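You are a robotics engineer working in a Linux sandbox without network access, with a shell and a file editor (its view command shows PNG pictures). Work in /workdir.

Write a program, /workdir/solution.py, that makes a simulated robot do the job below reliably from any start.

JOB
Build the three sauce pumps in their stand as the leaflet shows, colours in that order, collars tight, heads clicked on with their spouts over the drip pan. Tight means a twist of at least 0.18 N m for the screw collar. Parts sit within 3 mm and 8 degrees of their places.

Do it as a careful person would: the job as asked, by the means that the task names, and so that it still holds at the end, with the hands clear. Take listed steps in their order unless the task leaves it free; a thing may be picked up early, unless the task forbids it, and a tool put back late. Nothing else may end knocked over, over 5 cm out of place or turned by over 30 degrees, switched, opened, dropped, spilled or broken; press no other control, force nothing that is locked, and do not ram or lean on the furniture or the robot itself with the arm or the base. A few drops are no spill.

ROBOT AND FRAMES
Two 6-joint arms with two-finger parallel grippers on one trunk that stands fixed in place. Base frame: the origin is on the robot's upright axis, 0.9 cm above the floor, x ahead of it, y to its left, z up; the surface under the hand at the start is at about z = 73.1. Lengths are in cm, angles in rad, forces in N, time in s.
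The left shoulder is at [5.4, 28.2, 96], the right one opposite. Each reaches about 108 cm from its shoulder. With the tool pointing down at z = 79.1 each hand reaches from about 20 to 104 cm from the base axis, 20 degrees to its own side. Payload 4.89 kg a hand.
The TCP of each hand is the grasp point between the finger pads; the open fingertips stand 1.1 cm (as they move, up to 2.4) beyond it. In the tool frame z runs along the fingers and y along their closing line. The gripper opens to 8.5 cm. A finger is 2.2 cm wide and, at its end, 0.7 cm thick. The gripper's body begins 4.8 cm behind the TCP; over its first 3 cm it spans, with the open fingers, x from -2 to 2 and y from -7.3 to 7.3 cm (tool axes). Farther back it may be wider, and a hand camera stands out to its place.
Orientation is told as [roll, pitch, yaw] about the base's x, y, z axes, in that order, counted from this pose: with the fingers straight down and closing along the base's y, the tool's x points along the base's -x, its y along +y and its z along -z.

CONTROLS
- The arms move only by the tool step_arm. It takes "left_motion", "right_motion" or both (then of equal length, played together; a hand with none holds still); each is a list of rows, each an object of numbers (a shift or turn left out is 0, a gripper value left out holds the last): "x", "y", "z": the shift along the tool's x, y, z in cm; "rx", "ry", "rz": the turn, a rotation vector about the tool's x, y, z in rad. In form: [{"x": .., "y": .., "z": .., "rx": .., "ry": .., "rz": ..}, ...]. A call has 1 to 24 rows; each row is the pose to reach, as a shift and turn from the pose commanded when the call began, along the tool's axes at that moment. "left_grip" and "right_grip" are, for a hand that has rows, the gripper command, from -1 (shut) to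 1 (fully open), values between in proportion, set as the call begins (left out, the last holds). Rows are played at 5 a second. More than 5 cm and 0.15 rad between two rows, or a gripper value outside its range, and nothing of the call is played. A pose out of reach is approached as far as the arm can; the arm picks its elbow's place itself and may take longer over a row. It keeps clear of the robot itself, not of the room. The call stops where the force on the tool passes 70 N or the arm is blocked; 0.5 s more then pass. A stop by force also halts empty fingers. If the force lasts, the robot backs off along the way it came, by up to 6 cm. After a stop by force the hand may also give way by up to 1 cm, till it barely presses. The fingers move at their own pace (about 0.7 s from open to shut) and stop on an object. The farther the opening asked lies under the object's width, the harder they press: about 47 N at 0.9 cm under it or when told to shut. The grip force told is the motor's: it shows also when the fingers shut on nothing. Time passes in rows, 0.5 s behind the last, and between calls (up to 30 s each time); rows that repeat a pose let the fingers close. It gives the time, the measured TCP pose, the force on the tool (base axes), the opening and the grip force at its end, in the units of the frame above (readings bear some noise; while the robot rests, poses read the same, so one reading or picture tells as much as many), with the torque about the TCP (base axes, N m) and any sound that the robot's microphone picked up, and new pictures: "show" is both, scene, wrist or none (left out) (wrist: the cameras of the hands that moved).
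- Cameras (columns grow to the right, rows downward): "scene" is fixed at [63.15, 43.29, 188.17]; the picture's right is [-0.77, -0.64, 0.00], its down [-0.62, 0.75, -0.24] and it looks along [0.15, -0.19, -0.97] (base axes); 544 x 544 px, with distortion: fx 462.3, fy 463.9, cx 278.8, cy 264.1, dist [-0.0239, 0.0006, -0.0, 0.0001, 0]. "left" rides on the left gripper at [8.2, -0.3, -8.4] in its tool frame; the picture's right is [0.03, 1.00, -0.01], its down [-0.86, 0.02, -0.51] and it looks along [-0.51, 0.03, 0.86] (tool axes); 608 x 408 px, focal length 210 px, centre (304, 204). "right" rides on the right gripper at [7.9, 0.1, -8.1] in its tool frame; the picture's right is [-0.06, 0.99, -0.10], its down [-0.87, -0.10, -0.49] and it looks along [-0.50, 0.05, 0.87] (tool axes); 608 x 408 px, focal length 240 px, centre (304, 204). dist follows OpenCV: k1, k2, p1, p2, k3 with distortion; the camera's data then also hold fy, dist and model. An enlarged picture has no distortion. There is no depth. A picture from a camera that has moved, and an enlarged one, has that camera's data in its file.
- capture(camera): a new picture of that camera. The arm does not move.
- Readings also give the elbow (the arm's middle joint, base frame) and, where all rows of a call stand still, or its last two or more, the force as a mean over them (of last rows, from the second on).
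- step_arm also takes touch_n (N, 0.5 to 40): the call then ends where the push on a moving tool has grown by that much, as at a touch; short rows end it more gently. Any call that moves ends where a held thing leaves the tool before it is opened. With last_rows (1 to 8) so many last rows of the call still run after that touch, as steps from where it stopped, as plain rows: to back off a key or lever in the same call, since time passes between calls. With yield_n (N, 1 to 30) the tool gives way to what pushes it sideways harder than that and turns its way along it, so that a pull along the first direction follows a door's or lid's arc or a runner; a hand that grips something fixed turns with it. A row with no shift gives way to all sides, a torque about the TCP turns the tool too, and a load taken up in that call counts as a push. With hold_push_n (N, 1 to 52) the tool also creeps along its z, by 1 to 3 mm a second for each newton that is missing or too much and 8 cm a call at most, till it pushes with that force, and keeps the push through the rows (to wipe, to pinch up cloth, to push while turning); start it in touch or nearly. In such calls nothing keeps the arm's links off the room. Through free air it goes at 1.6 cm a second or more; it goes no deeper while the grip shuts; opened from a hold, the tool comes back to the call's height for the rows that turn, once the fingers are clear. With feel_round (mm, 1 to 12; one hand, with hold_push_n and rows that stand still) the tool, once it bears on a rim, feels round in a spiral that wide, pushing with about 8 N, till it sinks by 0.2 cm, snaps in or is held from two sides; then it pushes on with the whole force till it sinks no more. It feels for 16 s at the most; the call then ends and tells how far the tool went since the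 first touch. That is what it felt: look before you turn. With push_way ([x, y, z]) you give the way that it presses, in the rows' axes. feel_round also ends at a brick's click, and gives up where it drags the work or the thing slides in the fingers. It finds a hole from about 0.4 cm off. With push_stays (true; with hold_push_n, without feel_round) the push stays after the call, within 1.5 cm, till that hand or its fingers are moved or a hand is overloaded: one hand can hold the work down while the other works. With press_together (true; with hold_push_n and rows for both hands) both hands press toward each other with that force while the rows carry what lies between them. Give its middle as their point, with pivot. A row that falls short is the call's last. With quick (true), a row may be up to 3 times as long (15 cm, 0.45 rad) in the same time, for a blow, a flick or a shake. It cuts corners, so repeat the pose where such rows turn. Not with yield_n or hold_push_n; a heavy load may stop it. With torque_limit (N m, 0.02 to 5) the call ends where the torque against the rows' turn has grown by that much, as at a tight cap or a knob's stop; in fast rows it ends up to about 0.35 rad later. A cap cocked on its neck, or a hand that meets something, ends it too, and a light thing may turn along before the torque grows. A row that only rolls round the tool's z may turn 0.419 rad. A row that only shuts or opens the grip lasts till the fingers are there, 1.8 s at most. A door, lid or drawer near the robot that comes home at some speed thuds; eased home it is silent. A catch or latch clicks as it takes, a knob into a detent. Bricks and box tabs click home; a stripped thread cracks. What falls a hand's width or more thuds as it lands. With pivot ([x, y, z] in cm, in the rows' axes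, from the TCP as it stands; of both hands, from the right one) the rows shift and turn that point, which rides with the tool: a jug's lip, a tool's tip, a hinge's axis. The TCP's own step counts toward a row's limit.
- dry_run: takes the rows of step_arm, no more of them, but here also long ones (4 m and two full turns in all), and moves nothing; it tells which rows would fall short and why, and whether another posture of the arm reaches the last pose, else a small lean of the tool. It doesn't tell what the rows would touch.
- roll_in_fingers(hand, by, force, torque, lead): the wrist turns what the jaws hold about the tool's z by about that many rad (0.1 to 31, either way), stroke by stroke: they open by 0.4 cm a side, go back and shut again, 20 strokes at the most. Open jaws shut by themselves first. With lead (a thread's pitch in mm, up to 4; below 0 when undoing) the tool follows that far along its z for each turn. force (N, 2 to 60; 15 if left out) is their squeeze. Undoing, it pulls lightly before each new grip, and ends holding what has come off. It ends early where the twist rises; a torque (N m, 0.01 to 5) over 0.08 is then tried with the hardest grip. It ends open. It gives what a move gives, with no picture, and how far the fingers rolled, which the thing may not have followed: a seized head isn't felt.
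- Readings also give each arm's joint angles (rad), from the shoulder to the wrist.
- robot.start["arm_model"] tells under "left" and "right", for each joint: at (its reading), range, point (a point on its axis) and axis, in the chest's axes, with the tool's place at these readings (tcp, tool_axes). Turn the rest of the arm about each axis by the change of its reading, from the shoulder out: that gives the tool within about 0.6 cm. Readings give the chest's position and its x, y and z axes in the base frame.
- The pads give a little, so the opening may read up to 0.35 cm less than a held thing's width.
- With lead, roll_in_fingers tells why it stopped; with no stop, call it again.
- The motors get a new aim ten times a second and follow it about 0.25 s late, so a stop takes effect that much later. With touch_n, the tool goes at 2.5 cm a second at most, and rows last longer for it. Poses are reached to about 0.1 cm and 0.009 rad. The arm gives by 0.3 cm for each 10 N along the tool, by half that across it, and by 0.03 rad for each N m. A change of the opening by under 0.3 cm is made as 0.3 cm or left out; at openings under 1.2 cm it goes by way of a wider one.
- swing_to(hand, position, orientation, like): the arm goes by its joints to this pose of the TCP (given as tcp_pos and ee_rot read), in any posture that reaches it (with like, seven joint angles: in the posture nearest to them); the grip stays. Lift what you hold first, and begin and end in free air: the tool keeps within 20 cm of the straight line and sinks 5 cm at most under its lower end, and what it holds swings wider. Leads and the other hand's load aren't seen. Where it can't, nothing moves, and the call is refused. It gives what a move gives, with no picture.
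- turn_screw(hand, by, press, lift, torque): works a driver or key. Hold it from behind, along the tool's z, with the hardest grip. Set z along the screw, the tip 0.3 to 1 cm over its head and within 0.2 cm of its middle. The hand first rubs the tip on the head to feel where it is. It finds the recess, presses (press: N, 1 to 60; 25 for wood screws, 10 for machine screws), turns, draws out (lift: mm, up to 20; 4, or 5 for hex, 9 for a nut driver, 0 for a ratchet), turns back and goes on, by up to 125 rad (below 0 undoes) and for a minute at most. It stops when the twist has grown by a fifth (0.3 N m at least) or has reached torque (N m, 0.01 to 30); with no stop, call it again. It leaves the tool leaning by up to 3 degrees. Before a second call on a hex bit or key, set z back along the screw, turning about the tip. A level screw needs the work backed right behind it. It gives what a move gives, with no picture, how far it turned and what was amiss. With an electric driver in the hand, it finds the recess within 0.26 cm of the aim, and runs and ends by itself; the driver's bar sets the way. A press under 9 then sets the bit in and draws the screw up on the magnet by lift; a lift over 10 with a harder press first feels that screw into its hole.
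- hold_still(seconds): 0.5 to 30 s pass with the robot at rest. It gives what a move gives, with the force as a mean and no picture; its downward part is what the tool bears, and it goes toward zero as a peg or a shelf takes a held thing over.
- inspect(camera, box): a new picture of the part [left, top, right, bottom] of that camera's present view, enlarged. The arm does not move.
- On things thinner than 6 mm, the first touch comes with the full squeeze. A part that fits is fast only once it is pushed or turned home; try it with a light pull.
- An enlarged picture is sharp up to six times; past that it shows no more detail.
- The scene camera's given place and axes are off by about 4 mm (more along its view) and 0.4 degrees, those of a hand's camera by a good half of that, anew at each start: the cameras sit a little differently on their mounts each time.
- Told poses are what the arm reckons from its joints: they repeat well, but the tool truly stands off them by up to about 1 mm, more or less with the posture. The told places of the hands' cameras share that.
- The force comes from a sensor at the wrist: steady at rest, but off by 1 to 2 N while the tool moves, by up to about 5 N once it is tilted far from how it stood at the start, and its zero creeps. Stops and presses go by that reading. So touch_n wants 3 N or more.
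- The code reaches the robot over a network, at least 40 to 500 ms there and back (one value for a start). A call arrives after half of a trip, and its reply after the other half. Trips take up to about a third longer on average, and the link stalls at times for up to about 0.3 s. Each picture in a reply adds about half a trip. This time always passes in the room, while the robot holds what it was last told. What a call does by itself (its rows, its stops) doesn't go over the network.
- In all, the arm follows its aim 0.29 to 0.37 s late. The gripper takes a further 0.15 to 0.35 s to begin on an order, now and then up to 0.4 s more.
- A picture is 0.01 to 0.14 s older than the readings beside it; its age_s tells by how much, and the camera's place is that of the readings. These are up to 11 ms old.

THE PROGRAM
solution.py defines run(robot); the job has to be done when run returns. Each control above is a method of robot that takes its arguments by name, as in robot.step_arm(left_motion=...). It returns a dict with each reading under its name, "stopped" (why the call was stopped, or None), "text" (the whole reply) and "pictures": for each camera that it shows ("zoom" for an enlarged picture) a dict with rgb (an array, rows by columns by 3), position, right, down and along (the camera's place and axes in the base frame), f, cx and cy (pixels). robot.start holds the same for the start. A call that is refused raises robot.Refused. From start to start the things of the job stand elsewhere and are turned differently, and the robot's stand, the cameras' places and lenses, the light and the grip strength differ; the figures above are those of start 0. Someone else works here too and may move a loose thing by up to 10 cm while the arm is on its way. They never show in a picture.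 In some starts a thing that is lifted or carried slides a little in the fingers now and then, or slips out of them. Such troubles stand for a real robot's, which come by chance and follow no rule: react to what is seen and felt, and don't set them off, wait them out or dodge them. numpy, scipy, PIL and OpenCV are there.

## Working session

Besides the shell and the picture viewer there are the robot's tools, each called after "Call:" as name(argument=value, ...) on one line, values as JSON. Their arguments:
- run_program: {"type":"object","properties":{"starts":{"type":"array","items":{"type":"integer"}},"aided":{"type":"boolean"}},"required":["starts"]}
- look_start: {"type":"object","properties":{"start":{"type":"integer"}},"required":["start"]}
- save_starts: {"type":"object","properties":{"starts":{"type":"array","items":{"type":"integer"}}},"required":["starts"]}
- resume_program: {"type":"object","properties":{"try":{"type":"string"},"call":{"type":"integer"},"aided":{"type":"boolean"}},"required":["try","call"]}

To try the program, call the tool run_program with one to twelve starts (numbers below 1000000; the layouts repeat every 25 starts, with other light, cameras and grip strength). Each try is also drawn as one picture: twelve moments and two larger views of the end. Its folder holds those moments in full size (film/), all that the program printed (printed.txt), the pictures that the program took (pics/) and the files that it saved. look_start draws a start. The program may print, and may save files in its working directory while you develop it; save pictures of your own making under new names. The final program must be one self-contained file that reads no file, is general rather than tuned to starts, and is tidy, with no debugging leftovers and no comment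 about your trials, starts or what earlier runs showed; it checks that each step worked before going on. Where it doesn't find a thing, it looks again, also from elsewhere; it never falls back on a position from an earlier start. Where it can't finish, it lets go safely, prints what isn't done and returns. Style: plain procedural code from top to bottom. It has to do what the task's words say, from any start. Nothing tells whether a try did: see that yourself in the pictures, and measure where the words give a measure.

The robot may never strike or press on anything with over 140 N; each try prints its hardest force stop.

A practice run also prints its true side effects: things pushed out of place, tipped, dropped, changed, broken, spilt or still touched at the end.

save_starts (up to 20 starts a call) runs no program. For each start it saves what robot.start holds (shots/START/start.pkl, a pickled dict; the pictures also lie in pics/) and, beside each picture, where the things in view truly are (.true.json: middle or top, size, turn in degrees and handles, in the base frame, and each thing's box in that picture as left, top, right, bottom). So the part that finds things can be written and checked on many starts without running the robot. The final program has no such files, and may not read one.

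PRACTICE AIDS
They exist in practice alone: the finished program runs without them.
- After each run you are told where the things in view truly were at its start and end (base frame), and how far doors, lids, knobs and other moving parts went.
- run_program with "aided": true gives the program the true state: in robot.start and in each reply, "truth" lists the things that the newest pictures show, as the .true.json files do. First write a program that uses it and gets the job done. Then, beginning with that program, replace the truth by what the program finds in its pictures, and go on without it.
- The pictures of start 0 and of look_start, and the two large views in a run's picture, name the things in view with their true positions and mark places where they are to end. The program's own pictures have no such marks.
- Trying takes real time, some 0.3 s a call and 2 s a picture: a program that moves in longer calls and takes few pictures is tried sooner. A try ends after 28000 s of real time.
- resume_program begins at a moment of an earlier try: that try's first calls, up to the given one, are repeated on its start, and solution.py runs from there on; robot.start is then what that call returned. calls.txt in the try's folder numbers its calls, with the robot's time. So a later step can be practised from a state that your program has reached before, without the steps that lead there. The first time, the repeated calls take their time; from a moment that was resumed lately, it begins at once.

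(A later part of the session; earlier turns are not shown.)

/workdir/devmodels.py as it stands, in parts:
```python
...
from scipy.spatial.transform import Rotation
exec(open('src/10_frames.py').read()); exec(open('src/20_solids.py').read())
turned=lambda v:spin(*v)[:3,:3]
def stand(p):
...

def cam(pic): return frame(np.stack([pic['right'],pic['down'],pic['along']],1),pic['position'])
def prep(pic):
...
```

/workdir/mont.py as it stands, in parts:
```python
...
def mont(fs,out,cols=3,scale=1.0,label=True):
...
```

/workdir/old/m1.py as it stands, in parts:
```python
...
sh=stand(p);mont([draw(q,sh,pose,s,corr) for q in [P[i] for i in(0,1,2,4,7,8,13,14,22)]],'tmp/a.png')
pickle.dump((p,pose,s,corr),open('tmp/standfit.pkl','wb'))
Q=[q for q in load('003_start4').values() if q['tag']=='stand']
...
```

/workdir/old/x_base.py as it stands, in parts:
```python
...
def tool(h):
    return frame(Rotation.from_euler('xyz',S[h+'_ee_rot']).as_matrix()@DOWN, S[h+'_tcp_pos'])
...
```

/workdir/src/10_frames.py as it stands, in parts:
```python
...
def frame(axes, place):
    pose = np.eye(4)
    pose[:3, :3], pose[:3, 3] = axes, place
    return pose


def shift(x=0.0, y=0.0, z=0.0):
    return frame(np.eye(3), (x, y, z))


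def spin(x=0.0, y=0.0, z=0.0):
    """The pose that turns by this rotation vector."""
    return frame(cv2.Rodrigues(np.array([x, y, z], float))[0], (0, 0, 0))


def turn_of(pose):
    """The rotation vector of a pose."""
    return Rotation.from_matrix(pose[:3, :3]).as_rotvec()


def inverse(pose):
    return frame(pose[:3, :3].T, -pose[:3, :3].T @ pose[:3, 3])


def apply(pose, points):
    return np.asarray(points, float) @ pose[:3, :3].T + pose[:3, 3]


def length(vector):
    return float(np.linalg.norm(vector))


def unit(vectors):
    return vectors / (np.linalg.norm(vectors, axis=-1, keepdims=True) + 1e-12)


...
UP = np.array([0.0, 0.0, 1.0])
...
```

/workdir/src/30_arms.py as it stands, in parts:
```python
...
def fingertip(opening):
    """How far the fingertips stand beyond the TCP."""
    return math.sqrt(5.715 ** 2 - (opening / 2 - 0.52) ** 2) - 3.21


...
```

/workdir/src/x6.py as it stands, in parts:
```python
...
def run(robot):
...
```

View /workdir/tmp/a.png

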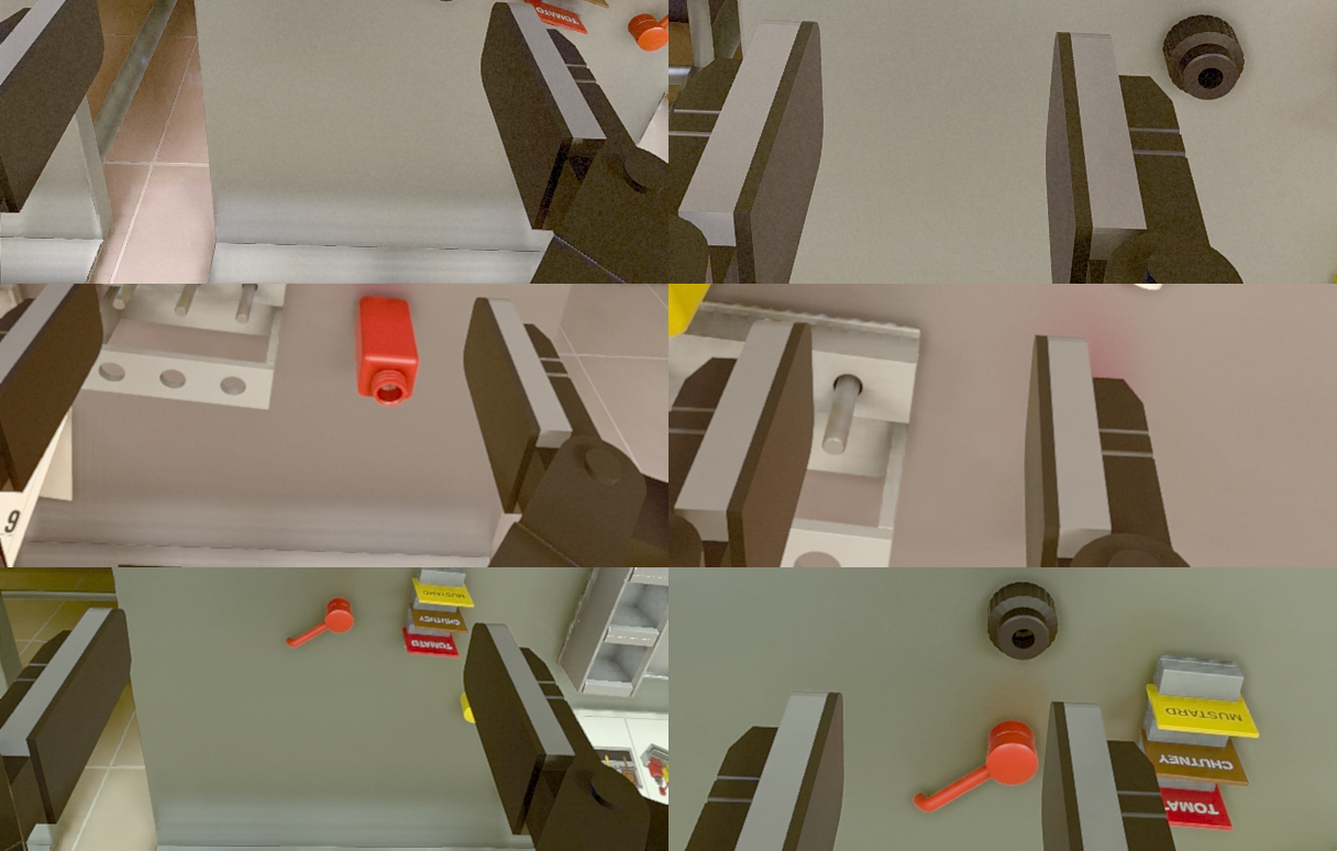

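```bash
cd /workdir && cp src/20_solids.py old/20_solids_dict.py && sed -i "s#src/20_solids.py#old/20_solids_dict.py#" devmodels.py && cat > src/20_solids.py <<'EOF'


# ----------------------------------------------------------------------------
# Shapes: convex solids, with points along their edges and over their skin
# ----------------------------------------------------------------------------

def box(x0, x1, y0, y1, z0, z1):
    return [(x, y, z) for x in (x0, x1) for y in (y0, y1) for z in (z0, z1)]


def ring(radius, z, x=0.0, y=0.0, sides=32):
    angles = np.arange(sides + 1) * math.tau / sides
    return [(x + radius * math.cos(a), y + radius * math.sin(a), z) for a in angles]


def lathe(*profile):
    """The corners of a round solid with this profile of (radius, z)."""
    return [point for radius, z in profile for point in ring(radius, z)]


def rounded(half_x, half_y, radius, *profile):
    """The corners of a box with rounded sides and this profile of (inset, z)."""
    return [(sx * (half_x - radius + (radius - inset) * math.cos(a)),
             sy * (half_y - radius + (radius - inset) * math.sin(a)), z)
            for inset, z in profile for sx in (-1, 1) for sy in (-1, 1)
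            for a in np.linspace(0, math.pi / 2, 5)]


def rod(start, end, radius):
    """The corners of a round bar that lies in the plane x = 0."""
    across = np.cross(unit(np.subtract(end, start)), (1.0, 0.0, 0.0))
    return [np.add(tip, (x, 0, 0)) + y * across
            for tip in (start, end) for x, y, _ in ring(radius, 0, sides=16)]


def depth_outside(planes, points):
    """How far points lie outside a convex solid at least; negative inside."""
    return (points @ planes[:, :3].T + planes[:, 3]).max(axis=1)


def thinned(points, spacing):
    """One point of each cell of this size."""
    return points[np.unique((points / spacing).round(), axis=0, return_index=True)[1]]


def skin_of(hull):
    """Points all over the faces of a convex hull."""
    points = []
    for corners in hull.points[hull.simplices]:
        steps = np.linspace(0, 1, 2 + int(length(np.ptp(corners, axis=0)) / 0.3))
        a, b = (part.ravel() for part in np.meshgrid(steps, steps))
        points.append(np.column_stack([a, b, 1 - a - b])[a + b < 1.001] @ corners)
    return np.concatenate(points)


def make_shape(solids, marks=(), spacing=0.25):
    """Sample solids, and lines (points, face normal) that are drawn on them."""
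    hulls = [ConvexHull(corners) for corners in solids]
    planes = [np.unique(hull.equations.round(6), axis=0) for hull in hulls]
    edges = [(a, b, normal, normal, True, -1)
             for line, normal in marks for a, b in zip(line, line[1:])]
    for owner, hull in enumerate(hulls):
        for face, neighbours in enumerate(hull.neighbors):
            for corner, other in enumerate(neighbours):
                one, two = hull.equations[face, :3], hull.equations[other, :3]
                if other > face and one @ two < 0.99999:
                    a, b = hull.points[np.delete(hull.simplices[face], corner)]
                    edges.append((a, b, one, two, one @ two < 0.7, owner))
    rows = []
    for a, b, one, two, sharp, owner in edges:
        way = np.subtract(b, a)
        count = max(1, round(length(way) / spacing))
        rows += [(*(a + way * (k + 0.5) / count), *way / count, *one, *two, sharp, owner)
                 for k in range(count)]
    rows = np.array(rows)
    for owner, solid in enumerate(planes):
        buried = depth_outside(solid, rows[:, :3]) < 0.004
        rows = rows[~buried | (rows[:, 13] == owner) | (rows[:, 13] < 0)]
    return SimpleNamespace(
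        scale=1.0, planes=planes, corners=np.concatenate(solids),
        middle=(np.min(solids[0], axis=0) + np.max(solids[0], axis=0)) / 2,
        skin=thinned(np.concatenate([rows[:, :3], *map(skin_of, hulls)]), 0.35),
        at=rows[:, 0:3], way=rows[:, 3:6], one=rows[:, 6:9], two=rows[:, 9:12],
        sharp=rows[:, 12] > 0)


def sized(shape, scale):
    """A shape at this scale of its design."""
    factor = scale / shape.scale
    changed = {name: getattr(shape, name) * factor
               for name in ("scale", "corners", "middle", "skin", "at", "way")}
    changed["planes"] = [planes * (1, 1, 1, factor) for planes in shape.planes]
    return SimpleNamespace(**{**vars(shape), **changed})


def crossings(shape, points, eye):
    """Which sight lines pass through a shape before their point, and which behind it."""
    before = np.zeros(len(points), bool)
    behind = np.zeros(len(points), bool)
    for planes in shape.planes:
        here = points @ planes[:, :3].T + planes[:, 3]
        change = here - (planes[:, :3] @ eye + planes[:, 3])
        part = here / np.where(np.abs(change) < 1e-9, 1e-9, change)
        enter = np.where(change > -1e-9, part, -np.inf).max(axis=1)
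        leave = np.where(change <= -1e-9, part, np.inf).min(axis=1)
        before |= (enter < leave) & (leave > 0) & (enter < 1)
        behind |= (enter < leave) & (leave <= 0)
    return before, behind


def outline(shape, eye):
    """Which edge points of a shape are seen from eye, and which of those lie on its rim."""
    sight = eye - shape.at
    one = (shape.one * sight).sum(axis=1) > 0
    two = (shape.two * sight).sum(axis=1) > 0
    index = np.flatnonzero((one != two) | (one & shape.sharp))
    lifted = shape.at[index] + 0.01 * unit(shape.one[index] + shape.two[index])
    hidden, backed = crossings(shape, lifted, eye)
    return index[~hidden], ((one != two)[index] & ~backed)[~hidden]
EOF
cat > src/25_things.py <<'EOF'


# ----------------------------------------------------------------------------
# The things, at their design size; the true scale is measured on the stand
# ----------------------------------------------------------------------------

SIGNS = (-1, 1)
POCKETS = (-8.0, 0.0, 8.0)
RACK_HOLES = (-5.5, 0.0, 5.5)
SHEET = shift(z=0.5) @ spin(x=math.pi / 3)


def stand_shape():
    """x runs to the right as seen from the tray, y from the tray to the pockets."""
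    solids = [box(-12.5, 12.5, -7.6, 7.6, 0, 0.5), box(-12.5, 12.5, -7.6, -7.27, 0.5, 1.55),
              box(-12.5, 12.5, -1.65, -1.3, 0.5, 1.55)]
    wall = ((3.4, 0.5), (3.4, 5.0), (3.1, 5.0), (2.8, 4.2), (2.8, 0.5))
    divider = ((2.78, 0.5), (2.78, 4.2), (3.1, 5.0), (4.9, 5.0), (5.22, 4.2), (5.22, 0.5))
    end = ((10.78, 0.5), (10.78, 4.2), (11.1, 5.0), (12.5, 5.0), (12.5, 0.5))
    lip = ((-0.28, 0.5), (-0.28, 3.7), (-0.51, 4.2), (-0.56, 4.2), (-0.56, 0.5))
    for sign in SIGNS:
        solids.append([(x, 3.55 + sign * y, z) for x in (-12.5, 12.5) for y, z in wall])
        solids += [[(sign * x, y, z) for y in (0.75, 6.35) for x, z in profile]
                   for profile in (divider, end)]
        solids.append(box(sign * 12.1, sign * 12.5, -7.27, -1.65, 0.5, 1.55))
        for middle in POCKETS:
            solids.append(box(middle + sign * 3.1, middle + sign * 3.4, -0.28, 0.15, 0.5, 4.2))
            solids.append([(middle + sign * x, y, z) for x in (2.6, 3.4) for y, z in lip])
    solids += [box(middle - 3.1, middle + 3.1, -0.28, 0.15, 0.5, 2.7) for middle in POCKETS]
    return make_shape(solids, spacing=0.35)


def plate_shape():
    return make_shape([box(-3, 3, -0.15, 0.15, 0, 4.2)], spacing=0.15)


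def pan_shape():
    return make_shape([rounded(11.92, 2.62, 0.45, (0.2, 0), (0, 0.2), (0, 2.0))], spacing=0.35)


def bottle_shape():
    body = rounded(2.69, 2.69, 0.63, (0.61, 0), (0.32, 0.09), (0.09, 0.35), (0, 0.7),
                   (0, 8.84), (0.05, 9.08), (0.18, 9.29), (0.38, 9.42), (0.61, 9.47))
    neck = lathe((1.57, 9.47), (1.57, 11.0), (1.47, 11.1))
    return make_shape([body, neck], [(ring(1.14, 11.1), UP)])


def barrel_shape():
    return make_shape([lathe((0.375, 5.56), (1.05, 6.8), (1.05, 9.55)),
                       lathe((0.375, 0), (0.375, 5.56)), lathe((1.56, 9.55), (1.56, 9.9)),
                       lathe((1.05, 9.9), (1.05, 11.1))], [(ring(0.78, 11.1), UP)])


def plunger_shape():
    return make_shape([lathe((0.6, 1.6), (0.6, 7.35), (0.48, 7.5)),
                       lathe((0.72, 0), (0.72, 1.6))], spacing=0.15)


def collar_shape():
    return make_shape([lathe((2.08, 0), (2.08, 1.77), (1.48, 2.05)),
                       lathe((1.48, 2.05), (1.48, 3.0), (1.38, 3.1))], [(ring(0.65, 3.1), UP)])


def head_shape():
    """The spout points along -y."""
    return make_shape([lathe((1.48, 1.04), (1.59, 2.43), (0.95, 2.6), (0.1, 2.7)),
                       lathe((1.48, 0), (1.48, 1.04)), rod((0, -1, 1.74), (0, -6.52, 1.74), 0.43),
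                       rod((0, -6.52, 1.74), (0, -7.36, 0.64), 0.4)])


def rack_shape():
    """The plungers stand along x; the tall bridge lies toward +y."""
    solids = [box(-9, 9, -2.27, 8.5, 0, 0.5), box(-9, 9, -2, 2, 0.5, 3),
              box(-9, 9, 3.5, 8.5, 9.7, 10.2)]
    solids += [box(sign * 9, sign * 8.3, 3.5, 8.5, 0.5, 9.7) for sign in SIGNS]
    holes = [(ring(radius, z, x, y, 16), UP)
             for x in RACK_HOLES for radius, y, z in ((0.825, 0, 3), (1.2, 6, 10.2))]
    return make_shape(solids, holes, spacing=0.4)


def block_shape():
    """The slotted block in which the name plates stand."""
    teeth = [box(-2.48, 2.48, sign * near, sign * far, 0.55, 1.75)
             for sign in SIGNS for near, far in ((0.2, 3.3), (3.7, 5.45))]
    return make_shape([box(-2.48, 2.48, -5.45, 5.45, 0, 0.55)] + teeth)


def leaflet_shape():
    """A board that leans back toward +y, with the lines between its panels."""
    lines = [((x, 0.8, 0), (x, 27.5, 0)) for x in np.linspace(-20.5, 20.5, 6)]
    lines += [((-20.5, y, 0), (20.5, y, 0)) for y in (0.8, 14.15, 27.5)]
    return make_shape([apply(SHEET, box(-21.5, 21.5, 0, 30.7, -0.1, 0))],
                      [(apply(SHEET, line), SHEET[:3, 2]) for line in lines], spacing=0.8)


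def pads_shape(opening):
    """The two finger pads, in the tool frame."""
    tip, half = fingertip(opening), opening / 2
    profile = [(1.1, tip - 3.75)] + [(0.65 + 0.45 * math.cos(a), tip - 0.45 + 0.45 * math.sin(a))
                                     for a in np.linspace(0, math.pi / 2, 6)]
    return make_shape([[(side * x, sign * y, z) for side in SIGNS for x, z in profile
                        for y in (half, half + 0.75)] for sign in SIGNS],
                      [([(1.1, sign * (half + 0.15), tip - back) for back in (0.45, 3.75)],
                        (1, 0, 0)) for sign in SIGNS], spacing=0.15)


# For each kind: its shape, its tint, how many turns about z look alike (0: any), and the ways
# it rests, as (tilt about its x, height above the table).
KINDS = {
    "pan": (pan_shape, "black", 2, [(0, 0)]),
    "stand": (stand_shape, "grey", 1, [(0, 0)]),
    "leaflet": (leaflet_shape, "white", 1, [(0, 0.45)]),
    "rack": (rack_shape, "grey", 1, [(0, 0)]),
    "bottle": (bottle_shape, "vivid", 4, [(0, 0)]),
    "plate": (plate_shape, "vivid", 2, [(0, 0.55)]),
    "block": (block_shape, "any", 2, [(0, 0)]),
    "head": (head_shape, "vivid", 1, [(0, 0)]),
    "collar": (collar_shape, "black", 0, [(0, 0)]),
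    "barrel": (barrel_shape, "grey", 0, [(1.447, 0)]),
    "plunger": (plunger_shape, "grey", 0, [(1.59, 0)]),
}


@cache
def design(kind):
    return KINDS[kind][0]()


def new_thing(world, kind, pose):
    scale = 1.0 if kind == "leaflet" else world.scale
    return SimpleNamespace(kind=kind, shape=sized(design(kind), scale), pose=pose, colour=None)


def middle_of(thing):
    return apply(thing.pose, thing.shape.middle)


def all_of(world, kind):
    return [thing for thing in world.things if thing.kind == kind]
EOF
cat > src/40_vision.py <<'EOF'


# ----------------------------------------------------------------------------
# Vision: fit the edges of a shape to pictures
# ----------------------------------------------------------------------------

# How far a fit may shift (cm) and turn (rad) something along and about x, y, z.
FIXED = (0, 0, 0, 0, 0, 0)
ON_TABLE = (1.0, 1.0, 0.02, 0.002, 0.002, 0.3)


def camera_of(picture):
    return picture.tool @ picture.hand.mount


def pixels_of(picture, seen):
    """The pixels of points that are given in the camera's frame."""
    return seen[..., :2] / np.maximum(seen[..., 2:], 0.3) * picture.f + picture.centre


def sample(image, pixels):
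    """The values of an image at an array (rows, columns, 2) of pixels; 0 outside it."""
    return cv2.remap(image, pixels.astype(np.float32), None, cv2.INTER_LINEAR)


def make_picture(hand, shot):
    """A picture with its slopes, its colours against the grey around, and its free part."""
    picture = SimpleNamespace(hand=hand, tool=hand.tool, f=shot["f"], rgb=shot["rgb"],
                              centre=np.array([shot["cx"], shot["cy"]], np.float32) - 0.5)
    tip, half = fingertip(hand.opening), hand.opening / 2
    hiding = [box(-2.2, 2.2, -4, 4, -7.5, -5.9)]
    for sign in SIGNS:
        hiding += [box(-1.15, 1.15, sign * (half - 0.04), sign * (half + 0.85), -3, tip + 0.05),
                   box(-0.9, 0.9, sign * half, sign * (half + 1.6), -3, tip - 0.4),
                   box(-1.6, 1.6, sign * (half + 0.1), sign * (half + 3.3), -5, tip - 3.7),
                   box(-2.1, 2.1, sign * half, sign * (half + 3.3), -7, tip - 4.6)
                   + box(-2.1, 2.1, sign * 0.5, sign * 4, -7.5, -7)]
    picture.free = np.ones(shot["rgb"].shape[:2], np.float32)
    for corners in hiding:
        pixels = pixels_of(picture, apply(inverse(hand.mount), corners))
        cv2.fillConvexPoly(picture.free, cv2.convexHull(pixels.round().astype(np.int32)), 0)
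    smooth = cv2.GaussianBlur(shot["rgb"].astype(np.float32), (0, 0), 0.9)
    picture.colours = smooth / (np.median(smooth[picture.free > 0], axis=0) + 1)
    picture.slopes = [cv2.Sobel(smooth, cv2.CV_32F, *order, scale=1 / 8)
                      for order in ((1, 0), (0, 1))]
    return picture


def edges_in_view(thing, picture, others):
    """The edge points of a thing that a picture should show."""
    camera = camera_of(picture)
    index, rim = outline(thing.shape, apply(inverse(thing.pose), camera[:3, 3]))
    points = apply(thing.pose, thing.shape.at[index])
    seen = apply(inverse(camera), points)
    pixels = pixels_of(picture, seen)
    ways = pixels_of(picture, seen + thing.shape.way[index] @ thing.pose[:3, :3].T
                     @ camera[:3, :3]) - pixels
    shown = (sample(picture.free, pixels[None])[0] > 0.99) & (seen[:, 2] > 2)
    sights = unit(points - camera[:3, 3])
    for other in others:
        size = np.linalg.norm(other.shape.corners - other.shape.middle, axis=1).max()
        passing = np.linalg.norm(np.cross(middle_of(other) - camera[:3, 3], sights), axis=1)
        near = np.flatnonzero(shown & (passing < size))
        if other is not thing and len(near):
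            into = inverse(other.pose)
            shown[near] = ~crossings(other.shape, apply(into, (points - 0.15 * sights)[near]),
                                     apply(into, camera[:3, 3]))[0]
    normals = unit(ways[:, ::-1] * (-1, 1))
    across = np.column_stack([normals, -(normals * seen[:, :2]).sum(axis=1) / seen[:, 2]])
    weights = np.minimum(np.linalg.norm(ways, axis=1), 10) * np.where(rim, 0.1, 0.04)
    return SimpleNamespace(points=points[shown], pixels=pixels[shown], normals=normals[shown],
                           across=across[shown] @ camera[:3, :3].T, weights=weights[shown],
                           grain=seen[shown, 2] / picture.f, rim=rim[shown])


def edges_nearby(picture, view, reach):
    """Offsets (cm) and strengths of the picture's edges across each edge point of a view."""
    reach = int(np.clip(reach / np.median(view.grain), 4, 45))
    steps = np.arange(-reach, reach + 1.0)
    pixels = view.pixels[:, None] + steps[:, None] * view.normals[:, None]
    slope_x, slope_y = (sample(slopes, pixels) for slopes in picture.slopes)
    x, y = view.normals.T[..., None, None]
    across = np.linalg.norm(slope_x * x + slope_y * y, axis=2)
    along = np.linalg.norm(slope_y * x - slope_x * y, axis=2)[:, 1:-1]
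    left, here, right = across[:, :-2], across[:, 1:-1], across[:, 2:]
    peak = (here > left) & (here >= right) & (here > 2 * along)
    offsets = steps[1:-1] + peak * (left - right) / np.minimum(2 * (left + right) - 4 * here, -1e-6)
    strengths = peak * sample(picture.free, pixels)[:, 1:-1] * here ** 2 / (here ** 2 + 25)
    best = np.argsort(-strengths, axis=1)[:, :5]
    return (np.take_along_axis(offsets, best, 1) * view.grain[:, None],
            np.take_along_axis(strengths, best, 1))


def levers(view, pivot):
    """How far each edge point moves across its edge for a shift and turn in a pivot's axes."""
    return np.hstack([view.across @ pivot[:3, :3],
                      np.cross(view.points - pivot[:3, 3], view.across) @ pivot[:3, :3]])


def fit(thing, pictures, others=(), play=ON_TABLE, doubt=0.4, pivot=None, growth=0, mount=FIXED):
    """Move a thing onto its edges in the pictures; tell what share of them is there.

    doubt is how far off it may be. Its size may change by growth, and the camera's place on
    the hand by mount. The thing moves in the axes of pivot, or else in the base's.
    """
    stiffness = 1 / (np.array([*play, growth, *mount]) + 1e-6) ** 2
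    moved = np.zeros(13)
    for spread in [*np.geomspace(doubt, 0.02, 6), 0.015]:
        axes = shift(*middle_of(thing)) if pivot is None else pivot
        rows = []
        for picture in pictures:
            view = edges_in_view(thing, picture, others)
            if len(view.points) > 3:
                swell = (view.across * (view.points - thing.pose[:3, 3])).sum(axis=1)
                rows.append((np.column_stack([levers(view, axes), swell,
                                              -levers(view, picture.tool)]),
                             *edges_nearby(picture, view, 3 * spread), view.weights, view.grain))
        if not rows:
            return 0.0
        effects, offsets, strengths, weights, grain = map(np.concatenate, zip(*rows))
        blur = np.hypot(spread, 0.8 * grain)
        step = np.zeros(13)
        for _ in range(6):
            misses = (offsets - (effects @ step)[:, None]) / blur[:, None]
            shares = strengths * np.exp(-0.5 * misses ** 2)
            shares /= shares.sum(axis=1, keepdims=True) + 0.15
            pulls = shares * (weights / (2 * blur) ** 2)[:, None]
            step = np.linalg.solve((effects.T * pulls.sum(axis=1)) @ effects + np.diag(stiffness),
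                                   effects.T @ (pulls * offsets).sum(axis=1) - stiffness * moved)
        moved += step
        thing.pose = axes @ shift(*step[:3]) @ spin(*step[3:6]) @ inverse(axes) @ thing.pose
        thing.shape = sized(thing.shape, thing.shape.scale * (1 + step[6]))
        hand = pictures[0].hand
        hand.mount = shift(*step[7:10]) @ spin(*step[10:]) @ hand.mount
    misses = (offsets - (effects @ step)[:, None]) / np.hypot(0.05, grain)[:, None]
    return float((strengths * np.exp(-0.5 * misses ** 2)).max(axis=1) @ weights / (weights.sum() + 2))
EOF
cat > dev.py <<'EOF'
# loads the sources for offline work
import pickle,glob,json,time,mont
for f in sorted(glob.glob('/workdir/src/[0-9]*.py')): exec(compile(open(f).read(),f,'exec'))
np.set_printoptions(suppress=True,linewidth=200)
def told(p): return frame(Rotation.from_matrix(np.stack([p['right'],p['down'],p['along']],1)).as_matrix(),p['position'])
def load(run,tags=None):
    P=pickle.load(open(f'/workdir/runs/{run}/pics.pkl','rb')); hands={}; out=[]
    for p in P:
        if p['hand']=='scene' or tags and p['tag'] not in tags: continue
        h=hands.setdefault(p['hand'],SimpleNamespace(name=p['hand'],mount=inverse(p['tool'])@told(p)))
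        h.tool=p['tool']; h.opening=p['w']; q=make_picture(h,p); q.tag=p['tag']; q.w=p['w']; q.raw=p; out.append(q)
    return out,hands
def overlay(pic,things,others=(),k=1,gamma=1,r=10):
    im=(255*(pic.rgb/255.)**gamma).astype(np.uint8); im[pic.free==0]=im[pic.free==0]*0.7+(0,0,70)
    im=cv2.resize(im,None,fx=k,fy=k,interpolation=cv2.INTER_CUBIC)
    for t in things:
        v=edges_in_view(t,pic,others)
        for (x,y),rim in zip((v.pixels+.5)*k-.5,v.rim): cv2.circle(im,(int(round(x*16)),int(round(y*16))),r,(0,255,0) if rim else (0,160,255),-1,cv2.LINE_AA,4)
    return im
EOF
cat > m6.py <<'EOF'
from dev import *
from scipy.optimize import minimize
def pads(w,p):
    a,r,d0,d1,d2,L,dt=p; tip,half=fingertip(w)+(dt if w>8 else 0),w/2
    prof=[(a,tip-L)]+[(a-r+r*math.cos(t),tip-r+r*math.sin(t)) for t in np.linspace(0,math.pi/2,6)]
    return make_shape([[(sd*x,sg*y,z) for sd in SIGNS for x,z in prof for y in(half+d0,half+d1)] for sg in SIGNS],[([(a,sg*(half+d2),tip-b) for b in(r,L)],(1,0,0)) for sg in SIGNS],0.15)
data=[]
for k in range(12):
    P,H=load(f'008_start{k}',['fingers'])
    for q in P: q.free[:]=1; q.hand.m0=q.hand.mount; del q.colours
    data+=[P[:2],P[2:]]
p=np.array([1.1,0.45,0,0.75,0.15,3.75,0.])
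for it,sp in enumerate([0.2,.2,.1,.1,.05,.05,.03,.02,.02,.015,.015]):
    A=np.eye(7)*(1e3 if it>2 else 1e12); b=np.zeros(7); keep=[]
    for pair in data:
        Js=[];Ds=[];Ws=[]
        for j,q in enumerate(pair):
            t=SimpleNamespace(shape=pads(q.w,p),pose=q.tool); v=edges_in_view(t,q,()); D,W=edges_nearby(q,v,3*sp)
            X=apply(inverse(q.tool),v.points); a=v.across@q.tool[:3,:3]; y=abs(X[:,1])-q.w/2; sy=np.sign(X[:,1])*a[:,1]; tip=fingertip(q.w)+(p[6] if j==0 else 0)
            c=np.clip((abs(X[:,0])-(p[0]-p[1]))/p[1],0,1); s=np.clip((X[:,2]-(tip-p[1]))/p[1],0,1); arc=(c>0)&(s>0)
            J=np.column_stack([-a,sy*j/2,np.sign(X[:,0])*a[:,0],arc*((c-1)*np.sign(X[:,0])*a[:,0]+(s-1)*a[:,2]),*[sy*(abs(y-d)<.01) for d in p[2:5]],-a[:,2]*(X[:,2]<tip-p[5]+.01),a[:,2]*(1-j)])
            w=W*np.exp(-.5*(D/sp)**2); w/=w.sum(1,keepdims=True)+.15; w*=v.weights[:,None]/sp**2
            Js.append(J);Ds.append((w*D).sum(1));Ws.append(w.sum(1))
        J,D,W=map(np.concatenate,(Js,Ds,Ws)); N=(J.T*W)@J; g=J.T@D; Ni=np.linalg.inv(N[:4,:4]+np.diag([1,1,1,1e3]))
        A+=N[4:,4:]-N[4:,:4]@Ni@N[:4,4:]; b+=g[4:]-N[4:,:4]@Ni@g[:4]; keep.append((Ni,N,g))
    dp=np.linalg.solve(A,b); p+=dp
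    for pair,(Ni,N,g) in zip(data,keep):
        x=Ni@(g[:4]-N[:4,4:]@dp); h=pair[0].hand; h.mount=shift(*x[:3])@h.mount; pair[1].w+=x[3]
print(p.round(3))
E=np.array([[*(a.hand.mount-a.hand.m0)[:3,3],b.w-b.raw['w']] for a,b in data]); print(E.mean(0).round(3),E.std(0).round(3))
for k in(6,8): print(k,E[2*k].round(3))
for k,(pp,pose,s,corr) in pickle.load(open('tmp/standfit.pkl','rb')).items():
    P,H=load(k,['fingers']); m=P[0].hand.mount; c=m@corr@inverse(m); print(k,c[:3,3].round(3),turn_of(c).round(4))
mont.mont([overlay(q,[SimpleNamespace(shape=pads(q.w,p),pose=q.tool)],k=1.3,gamma=.6,r=6)[200:] for q in data[10]+data[21]],'tmp/a.png',2,1)
EOF
python3 m6.py
```

```text
[1.093 0.486 0.004 0.666 0.157 3.733 0.043]
[ 0.042 -0.015  0.071 -0.006] [0.157 0.154 0.211 0.025]
6 [-0.245  0.117  0.363 -0.001]
8 [ 0.101 -0.271  0.248 -0.017]
006_start12 [-0.084 -0.061  0.15 ] [-0.0024 -0.0052  0.0022]
006_start8 [ 0.178 -0.285  0.137] [-0.0035  0.0009  0.0035]
006_start6 [-0.241  0.081  0.388] [-0.0042  0.0017  0.0011]
```

```bash
cd /workdir && python3 - <<'EOF'
s=open('src/25_things.py').read()
s=s.replace("[(1.1, tip - 3.75)] + [(0.65 + 0.45 * math.cos(a), tip - 0.45 + 0.45 * math.sin(a))","[(1.1, tip - 3.74)] + [(0.6 + 0.5 * math.cos(a), tip - 0.5 + 0.5 * math.sin(a))").replace("(half, half + 0.75)]","(half, half + 0.665)]").replace("(0.45, 3.75)","(0.5, 3.74)")
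open('src/25_things.py','w').write(s)
EOF
cat > src/45_search.py <<'EOF'


# ----------------------------------------------------------------------------
# Vision: search the table for a kind of thing
# ----------------------------------------------------------------------------

BENCH = (54.0, 120.0, -48.0, 92.0)


def ramp(values, low, high):
    return np.clip((values - low) / (high - low), 0, 1)


def tinted(colours, tint):
    """How well colours, told against the grey around, go with a tint: 0 to 1."""
    red, blue, light = colours[..., 0], colours[..., 2], colours.max(axis=-1)
    vivid = ramp((red - blue) / (red + 0.15), 0.25, 0.45)
    black = ramp(light, 0.6, 0.35) * (1 - vivid)
    return {"vivid": vivid, "black": black, "white": ramp(colours.min(axis=-1), 0.9, 1.3),
            "grey": (1 - vivid) * ramp(light, 0.2, 0.45), "any": 1 + 0 * red}[tint]


def grain_of(world, picture):
    """For each pixel, how strong the edges around it are and (doubled) which way they run."""
    x, y = picture.slopes
    tensor = np.dstack([(x * x + y * y).sum(2), (y * y - x * x).sum(2), -2 * (x * y).sum(2)])
    tensor *= picture.free[..., None] / np.sqrt(tensor[..., :1] + 16)
    height = camera_of(picture)[2, 3] - world.table
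    tensor = cv2.GaussianBlur(tensor, (0, 0), 0.28 * picture.f / height)
    return tensor / (tensor[..., :1] + 2.5)


def sketch(shape, azimuth, elevation, count=40):
    """A few edge points, and points a step along their edges, as seen from a direction."""
    index, rim = outline(shape, shape.middle + (spin(z=azimuth) @ spin(y=-elevation))[:3, 0] * 45)
    sums = np.cumsum(np.linalg.norm(shape.way[index], axis=1) * np.where(rim, 1, 0.5))
    index = index[np.searchsorted(sums, (np.arange(count) + 0.5) / count * sums[-1])]
    return np.concatenate([shape.at[index], shape.at[index] + 0.1 * unit(shape.way[index])])


def sightings(picture, points):
    """The pixels of points, and how much the picture counts for each."""
    seen = apply(inverse(camera_of(picture)), points)
    pixels = pixels_of(picture, seen)
    return pixels, sample(picture.free, pixels) * ramp(np.linalg.norm(seen, axis=-1), 72, 40)


def edge_scores(shape, poses, picture, grain, sketches):
    """Roughly how well the edges of a shape, at each of many poses, follow the picture's."""
    poses = (inverse(camera_of(picture)) @ poses).astype(np.float32)
    eyes = unit(-np.einsum("ni,nij->nj", poses[:, :3, 3], poses[:, :3, :3]) - shape.middle)
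    sides = np.column_stack([np.arctan2(eyes[:, 1], eyes[:, 0]), np.arcsin(eyes[:, 2])])
    sides, which = np.unique((sides / 0.3).round() @ (1, 1j), return_inverse=True)
    for side in set(sides) - set(sketches):
        sketches[side] = sketch(shape, 0.3 * side.real, 0.3 * side.imag).astype(np.float32)
    points = np.array([sketches[side] for side in sides])[which]
    pixels, ahead = np.split(pixels_of(
        picture, points @ poses[:, :3, :3].transpose(0, 2, 1) + poses[:, None, :3, 3]), 2, axis=1)
    x, y = np.moveaxis(ahead - pixels, -1, 0)
    found = sample(grain, pixels)
    return ((found[..., 1] * (x * x - y * y) + found[..., 2] * 2 * x * y)
            / (x * x + y * y + 1e-6)).mean(axis=1)


def candidates(world, kind, pictures, area, count):
    """The poses on the table at which a kind of thing fits the pictures best."""
    _, tint, alike, rests = KINDS[kind]
    shape = new_thing(world, kind, None).shape
    size = np.linalg.norm(shape.corners - shape.middle, axis=1).max()
    spacing = 1.0 if size > 9 else 0.6
    spots = np.stack(np.meshgrid(np.arange(*area[:2], spacing), np.arange(*area[2:], spacing),
                                 world.table), axis=-1)[:, :, 0]
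    grains = [grain_of(world, picture) for picture in pictures]
    hints = [cv2.blur(tinted(picture.colours, tint), (3, 3))
             * ramp(cv2.dilate(grain[..., 0], np.ones((15, 15))), 0.3, 0.6)
             for picture, grain in zip(pictures, grains)]
    sketches, poses, scores = {}, [], []
    for tilt, height in rests:
        rest = spin(x=tilt) @ shift(*-shape.middle)
        rise = height * shape.scale - apply(rest, shape.corners)[:, 2].min()
        pixels, weights = zip(*(sightings(picture, spots + rise * UP) for picture in pictures))
        weights = weights / (np.sum(weights, axis=0) + 0.3)
        hint = sum(sample(*pair) * weight for *pair, weight in zip(hints, pixels, weights))
        likely = hint > 0.35
        alike_here = 1 if tilt % math.pi else alike
        yaws = max(1, math.ceil(math.tau * size / (1.4 * spacing * alike_here)) if alike_here else 1)
        for yaw in np.arange(yaws) * math.tau / (yaws * max(alike_here, 1)):
            batch = np.tile(spin(z=yaw) @ rest, (likely.sum(), 1, 1))
            batch[:, :3, 3] += spots[likely] + rise * UP
            score = 0.2 * hint[likely]
            for picture, grain, weight in zip(pictures, grains, weights[:, likely]):
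                used = weight > 0.05
                if used.any():
                    score[used] += weight[used] * edge_scores(shape, batch[used], picture, grain,
                                                              sketches)
            best = np.argsort(-score)[:400]
            poses.append(batch[best])
            scores.append(score[best])
    poses, scores = np.concatenate(poses), np.concatenate(scores)
    marks = poses[:, :3] @ np.array([[*shape.middle, 1], [0, 0, 0, 1], [0, 3 * (alike == 1), 0, 1]]).T
    chosen = []
    while len(chosen) < count and len(scores) and scores.max() > 0.25:
        best = scores.argmax()
        chosen.append((poses[best], scores[best]))
        scores[np.linalg.norm(marks - marks[best], axis=1).max(axis=1) < 2.2] = 0
    return chosen


def colours_inside(thing, picture, others):
    """The colours of the picture where it shows the thing."""
    eye = camera_of(picture)[:3, 3]
    skin = thing.shape.skin[::1 + len(thing.shape.skin) // 150]
    points = apply(thing.pose, skin + 0.2 * unit(thing.shape.middle - skin))
    pixels, weights = sightings(picture, points[None])
    shown = weights[0] > 0.05
    for other in others:
        if other is not thing and length(middle_of(other) - middle_of(thing)) < 25:
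            into = inverse(other.pose)
            shown &= ~crossings(other.shape, apply(into, points), apply(into, eye))[0]
    return sample(picture.colours, pixels)[0][shown]


def tint_share(thing, pictures, others):
    colours = np.concatenate([colours_inside(thing, picture, others) for picture in pictures])
    return float(tinted(colours, KINDS[thing.kind][1]).sum() / (len(colours) + 3))
EOF
cat > t1.py <<'EOF'
from dev import *
import sys
def calibrate(P):
    for q in P:
        if q.tag=='fingers' and q.w>8:
            q.free[:]=1; t=SimpleNamespace(shape=pads_shape(q.w),pose=q.tool); fit(t,[q],play=FIXED,doubt=0.25,mount=(.3,.3,.3,0,0,0))
def truth(k):
    T={}
    for f in glob.glob(f'shots/{k}/pics/*.true.json'):
        for t in json.load(open(f))['things']: T[tuple(t['centre'])]=t
    return list(T.values())
def err(t,T):
    c=apply(t.pose,(t.shape.corners.min(0)+t.shape.corners.max(0))/2)
    return min([length((c-u['centre'])) for u in T if t.kind in u['name']],default=0)
if __name__=='__main__':
  for k in map(int,sys.argv[2:]):
    P,H=load(f'008_start{k}'); calibrate(P); S=[q for q in P if q.tag=='survey']; T=truth(k)+[t for q in P for t in q.raw['truth']]
    st=[t for t in T if 'stand' in t['name']][0]
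    world=SimpleNamespace(table=st['foot_top_z'][0],scale=st['size'][0]/25,things=[])
    for kind in (KINDS if sys.argv[1]=='all' else sys.argv[1].split(',')):
        t0=time.time(); C=candidates(world,kind,S,BENCH,6); t1=time.time(); o=[]
        for pose,sc in C:
            t=new_thing(world,kind,pose); s=fit(t,S,play=(1,1,.1,.01,.01,.3)); o.append('%.2f/%.2f/%.2f(%.1f)'%(sc,s,tint_share(t,S,()),err(t,T)))
        print(k,'%-8s'%kind,'%.0f+%.0fs'%(t1-t0,time.time()-t1),*o,flush=True)
EOF
export OMP_NUM_THREADS=1 OPENBLAS_NUM_THREADS=1; python3 t1.py all 7 > tmp/o1 2>&1 & python3 t1.py all 4 > tmp/o2 2>&1; wait; cat tmp/o1 tmp/o2
```

```text
7 pan      1+0s 0.75/0.67/0.76(0.3) 0.63/0.46/0.60(5.3) 0.62/0.48/0.59(5.9) 0.61/0.42/0.51(8.1) 0.59/0.55/0.68(2.5) 0.58/0.39/0.46(10.1)
7 stand    6+3s 0.58/0.50/0.94(0.1) 0.51/0.38/0.94(1.8) 0.47/0.35/0.90(6.1) 0.43/0.18/0.69(26.4) 0.43/0.19/0.77(29.3) 0.42/0.17/0.72(27.4)
7 leaflet  4+0s 0.54/0.64/0.84(0.0) 0.42/0.43/0.74(0.0) 0.42/0.41/0.71(0.0) 0.41/0.65/0.84(0.0) 0.39/0.33/0.74(0.0) 0.39/0.35/0.62(0.0)
7 rack     5+1s 0.61/0.55/0.95(0.0) 0.51/0.46/0.98(0.0) 0.44/0.36/0.98(0.0) 0.43/0.34/0.97(0.0) 0.42/0.14/0.77(0.0) 0.42/0.30/0.94(0.0)
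7 bottle   1+0s 0.80/0.67/0.99(0.2) 0.75/0.65/0.96(0.0) 0.70/0.63/0.94(0.2) 0.33/0.22/0.13(36.8) 0.33/0.16/0.28(50.1) 0.33/0.14/0.58(3.0)
7 plate    1+0s 0.75/0.55/0.92(0.2) 0.64/0.55/0.89(0.2) 0.55/0.27/0.66(19.6) 0.53/0.45/0.70(0.2) 0.50/0.26/0.91(73.7) 0.48/0.20/0.95(84.2)
7 block    5+0s 0.63/0.49/1.00(0.0) 0.61/0.51/1.00(0.0) 0.60/0.52/1.00(0.0) 0.60/0.49/1.00(0.0) 0.57/0.42/0.99(0.0) 0.55/0.40/1.00(0.0)
7 head     1+0s 0.73/0.67/0.97(0.2) 0.69/0.68/0.98(11.2) 0.59/0.54/0.91(26.7) 0.54/0.35/0.66(8.2) 0.52/0.35/0.66(5.7) 0.50/0.40/0.74(4.5)
7 collar   0+0s 0.77/0.58/0.82(20.6) 0.77/0.67/0.77(15.2) 0.71/0.69/0.73(0.1) 0.44/0.24/0.96(15.8) 0.42/0.24/0.94(35.2) 0.39/0.20/0.98(25.6)
7 barrel   11+0s 0.66/0.53/0.99(0.3) 0.54/0.45/0.99(0.1) 0.54/0.33/1.00(12.4) 0.53/0.33/1.00(29.2) 0.52/0.30/0.99(7.4) 0.52/0.34/1.00(36.0)
7 plunger  7+0s 0.60/0.29/1.00(22.4) 0.59/0.56/0.99(49.3) 0.59/0.43/1.00(4.1) 0.59/0.51/1.00(22.1) 0.58/0.33/1.00(23.5) 0.58/0.41/1.00(25.5)
4 pan      1+0s 0.78/0.71/0.69(0.2) 0.73/0.51/0.60(3.3) 0.71/0.59/0.68(1.2) 0.67/0.53/0.56(5.0) 0.65/0.46/0.57(6.4) 0.57/0.48/0.48(7.7)
4 stand    6+3s 0.62/0.59/0.98(0.2) 0.52/0.46/0.98(1.2) 0.51/0.39/0.98(6.7) 0.50/0.37/0.97(7.4) 0.48/0.23/0.75(21.6) 0.48/0.24/0.85(21.3)
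4 leaflet  4+0s 0.47/0.42/0.81(0.0) 0.43/0.31/0.65(0.0) 0.40/0.30/0.63(0.0) 0.40/0.43/0.81(0.0) 0.39/0.31/0.67(0.0) 0.39/0.23/0.49(0.0)
4 rack     5+1s 0.59/0.61/0.99(0.0) 0.54/0.51/0.99(0.0) 0.44/0.28/0.99(0.0) 0.43/0.22/0.94(0.0) 0.43/0.25/0.68(0.0) 0.43/0.29/1.00(0.0)
4 bottle   1+0s 0.83/0.69/0.93(0.2) 0.81/0.73/0.94(0.0) 0.80/0.77/0.70(0.1) 0.40/0.27/0.64(2.2) 0.38/0.18/0.53(2.0) 0.38/0.20/0.28(5.1)
4 plate    1+0s 0.67/0.54/0.82(0.2) 0.63/0.39/0.61(62.9) 0.58/0.44/0.74(0.2) 0.56/0.40/0.69(60.1) 0.55/0.43/0.63(87.3) 0.54/0.40/0.88(61.5)
4 block    5+0s 0.67/0.51/1.00(0.0) 0.65/0.53/0.99(0.0) 0.64/0.53/0.99(0.0) 0.61/0.54/0.99(0.0) 0.59/0.55/0.99(0.0) 0.55/0.42/1.00(0.0)
4 head     1+0s 0.68/0.66/0.93(14.1) 0.67/0.58/0.91(12.4) 0.65/0.62/0.68(0.3) 0.45/0.38/0.53(5.4) 0.43/0.33/0.71(7.0) 0.43/0.27/0.52(49.9)
4 collar   0+0s 0.80/0.68/0.79(0.2) 0.78/0.66/0.83(0.2) 0.77/0.64/0.72(9.5) 0.44/0.28/0.87(24.3) 0.41/0.27/0.87(6.9) 0.38/0.27/0.95(9.3)
4 barrel   10+0s 0.64/0.64/0.98(0.2) 0.62/0.63/0.97(0.1) 0.55/0.33/1.00(28.4) 0.54/0.31/1.00(35.9) 0.54/0.59/0.99(0.2) 0.53/0.32/1.00(31.5)
4 plunger  7+0s 0.62/0.43/0.99(8.7) 0.62/0.37/1.00(25.5) 0.62/0.37/0.99(12.0) 0.62/0.46/0.95(12.2) 0.61/0.38/1.00(19.5) 0.61/0.31/1.00(27.7)
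```

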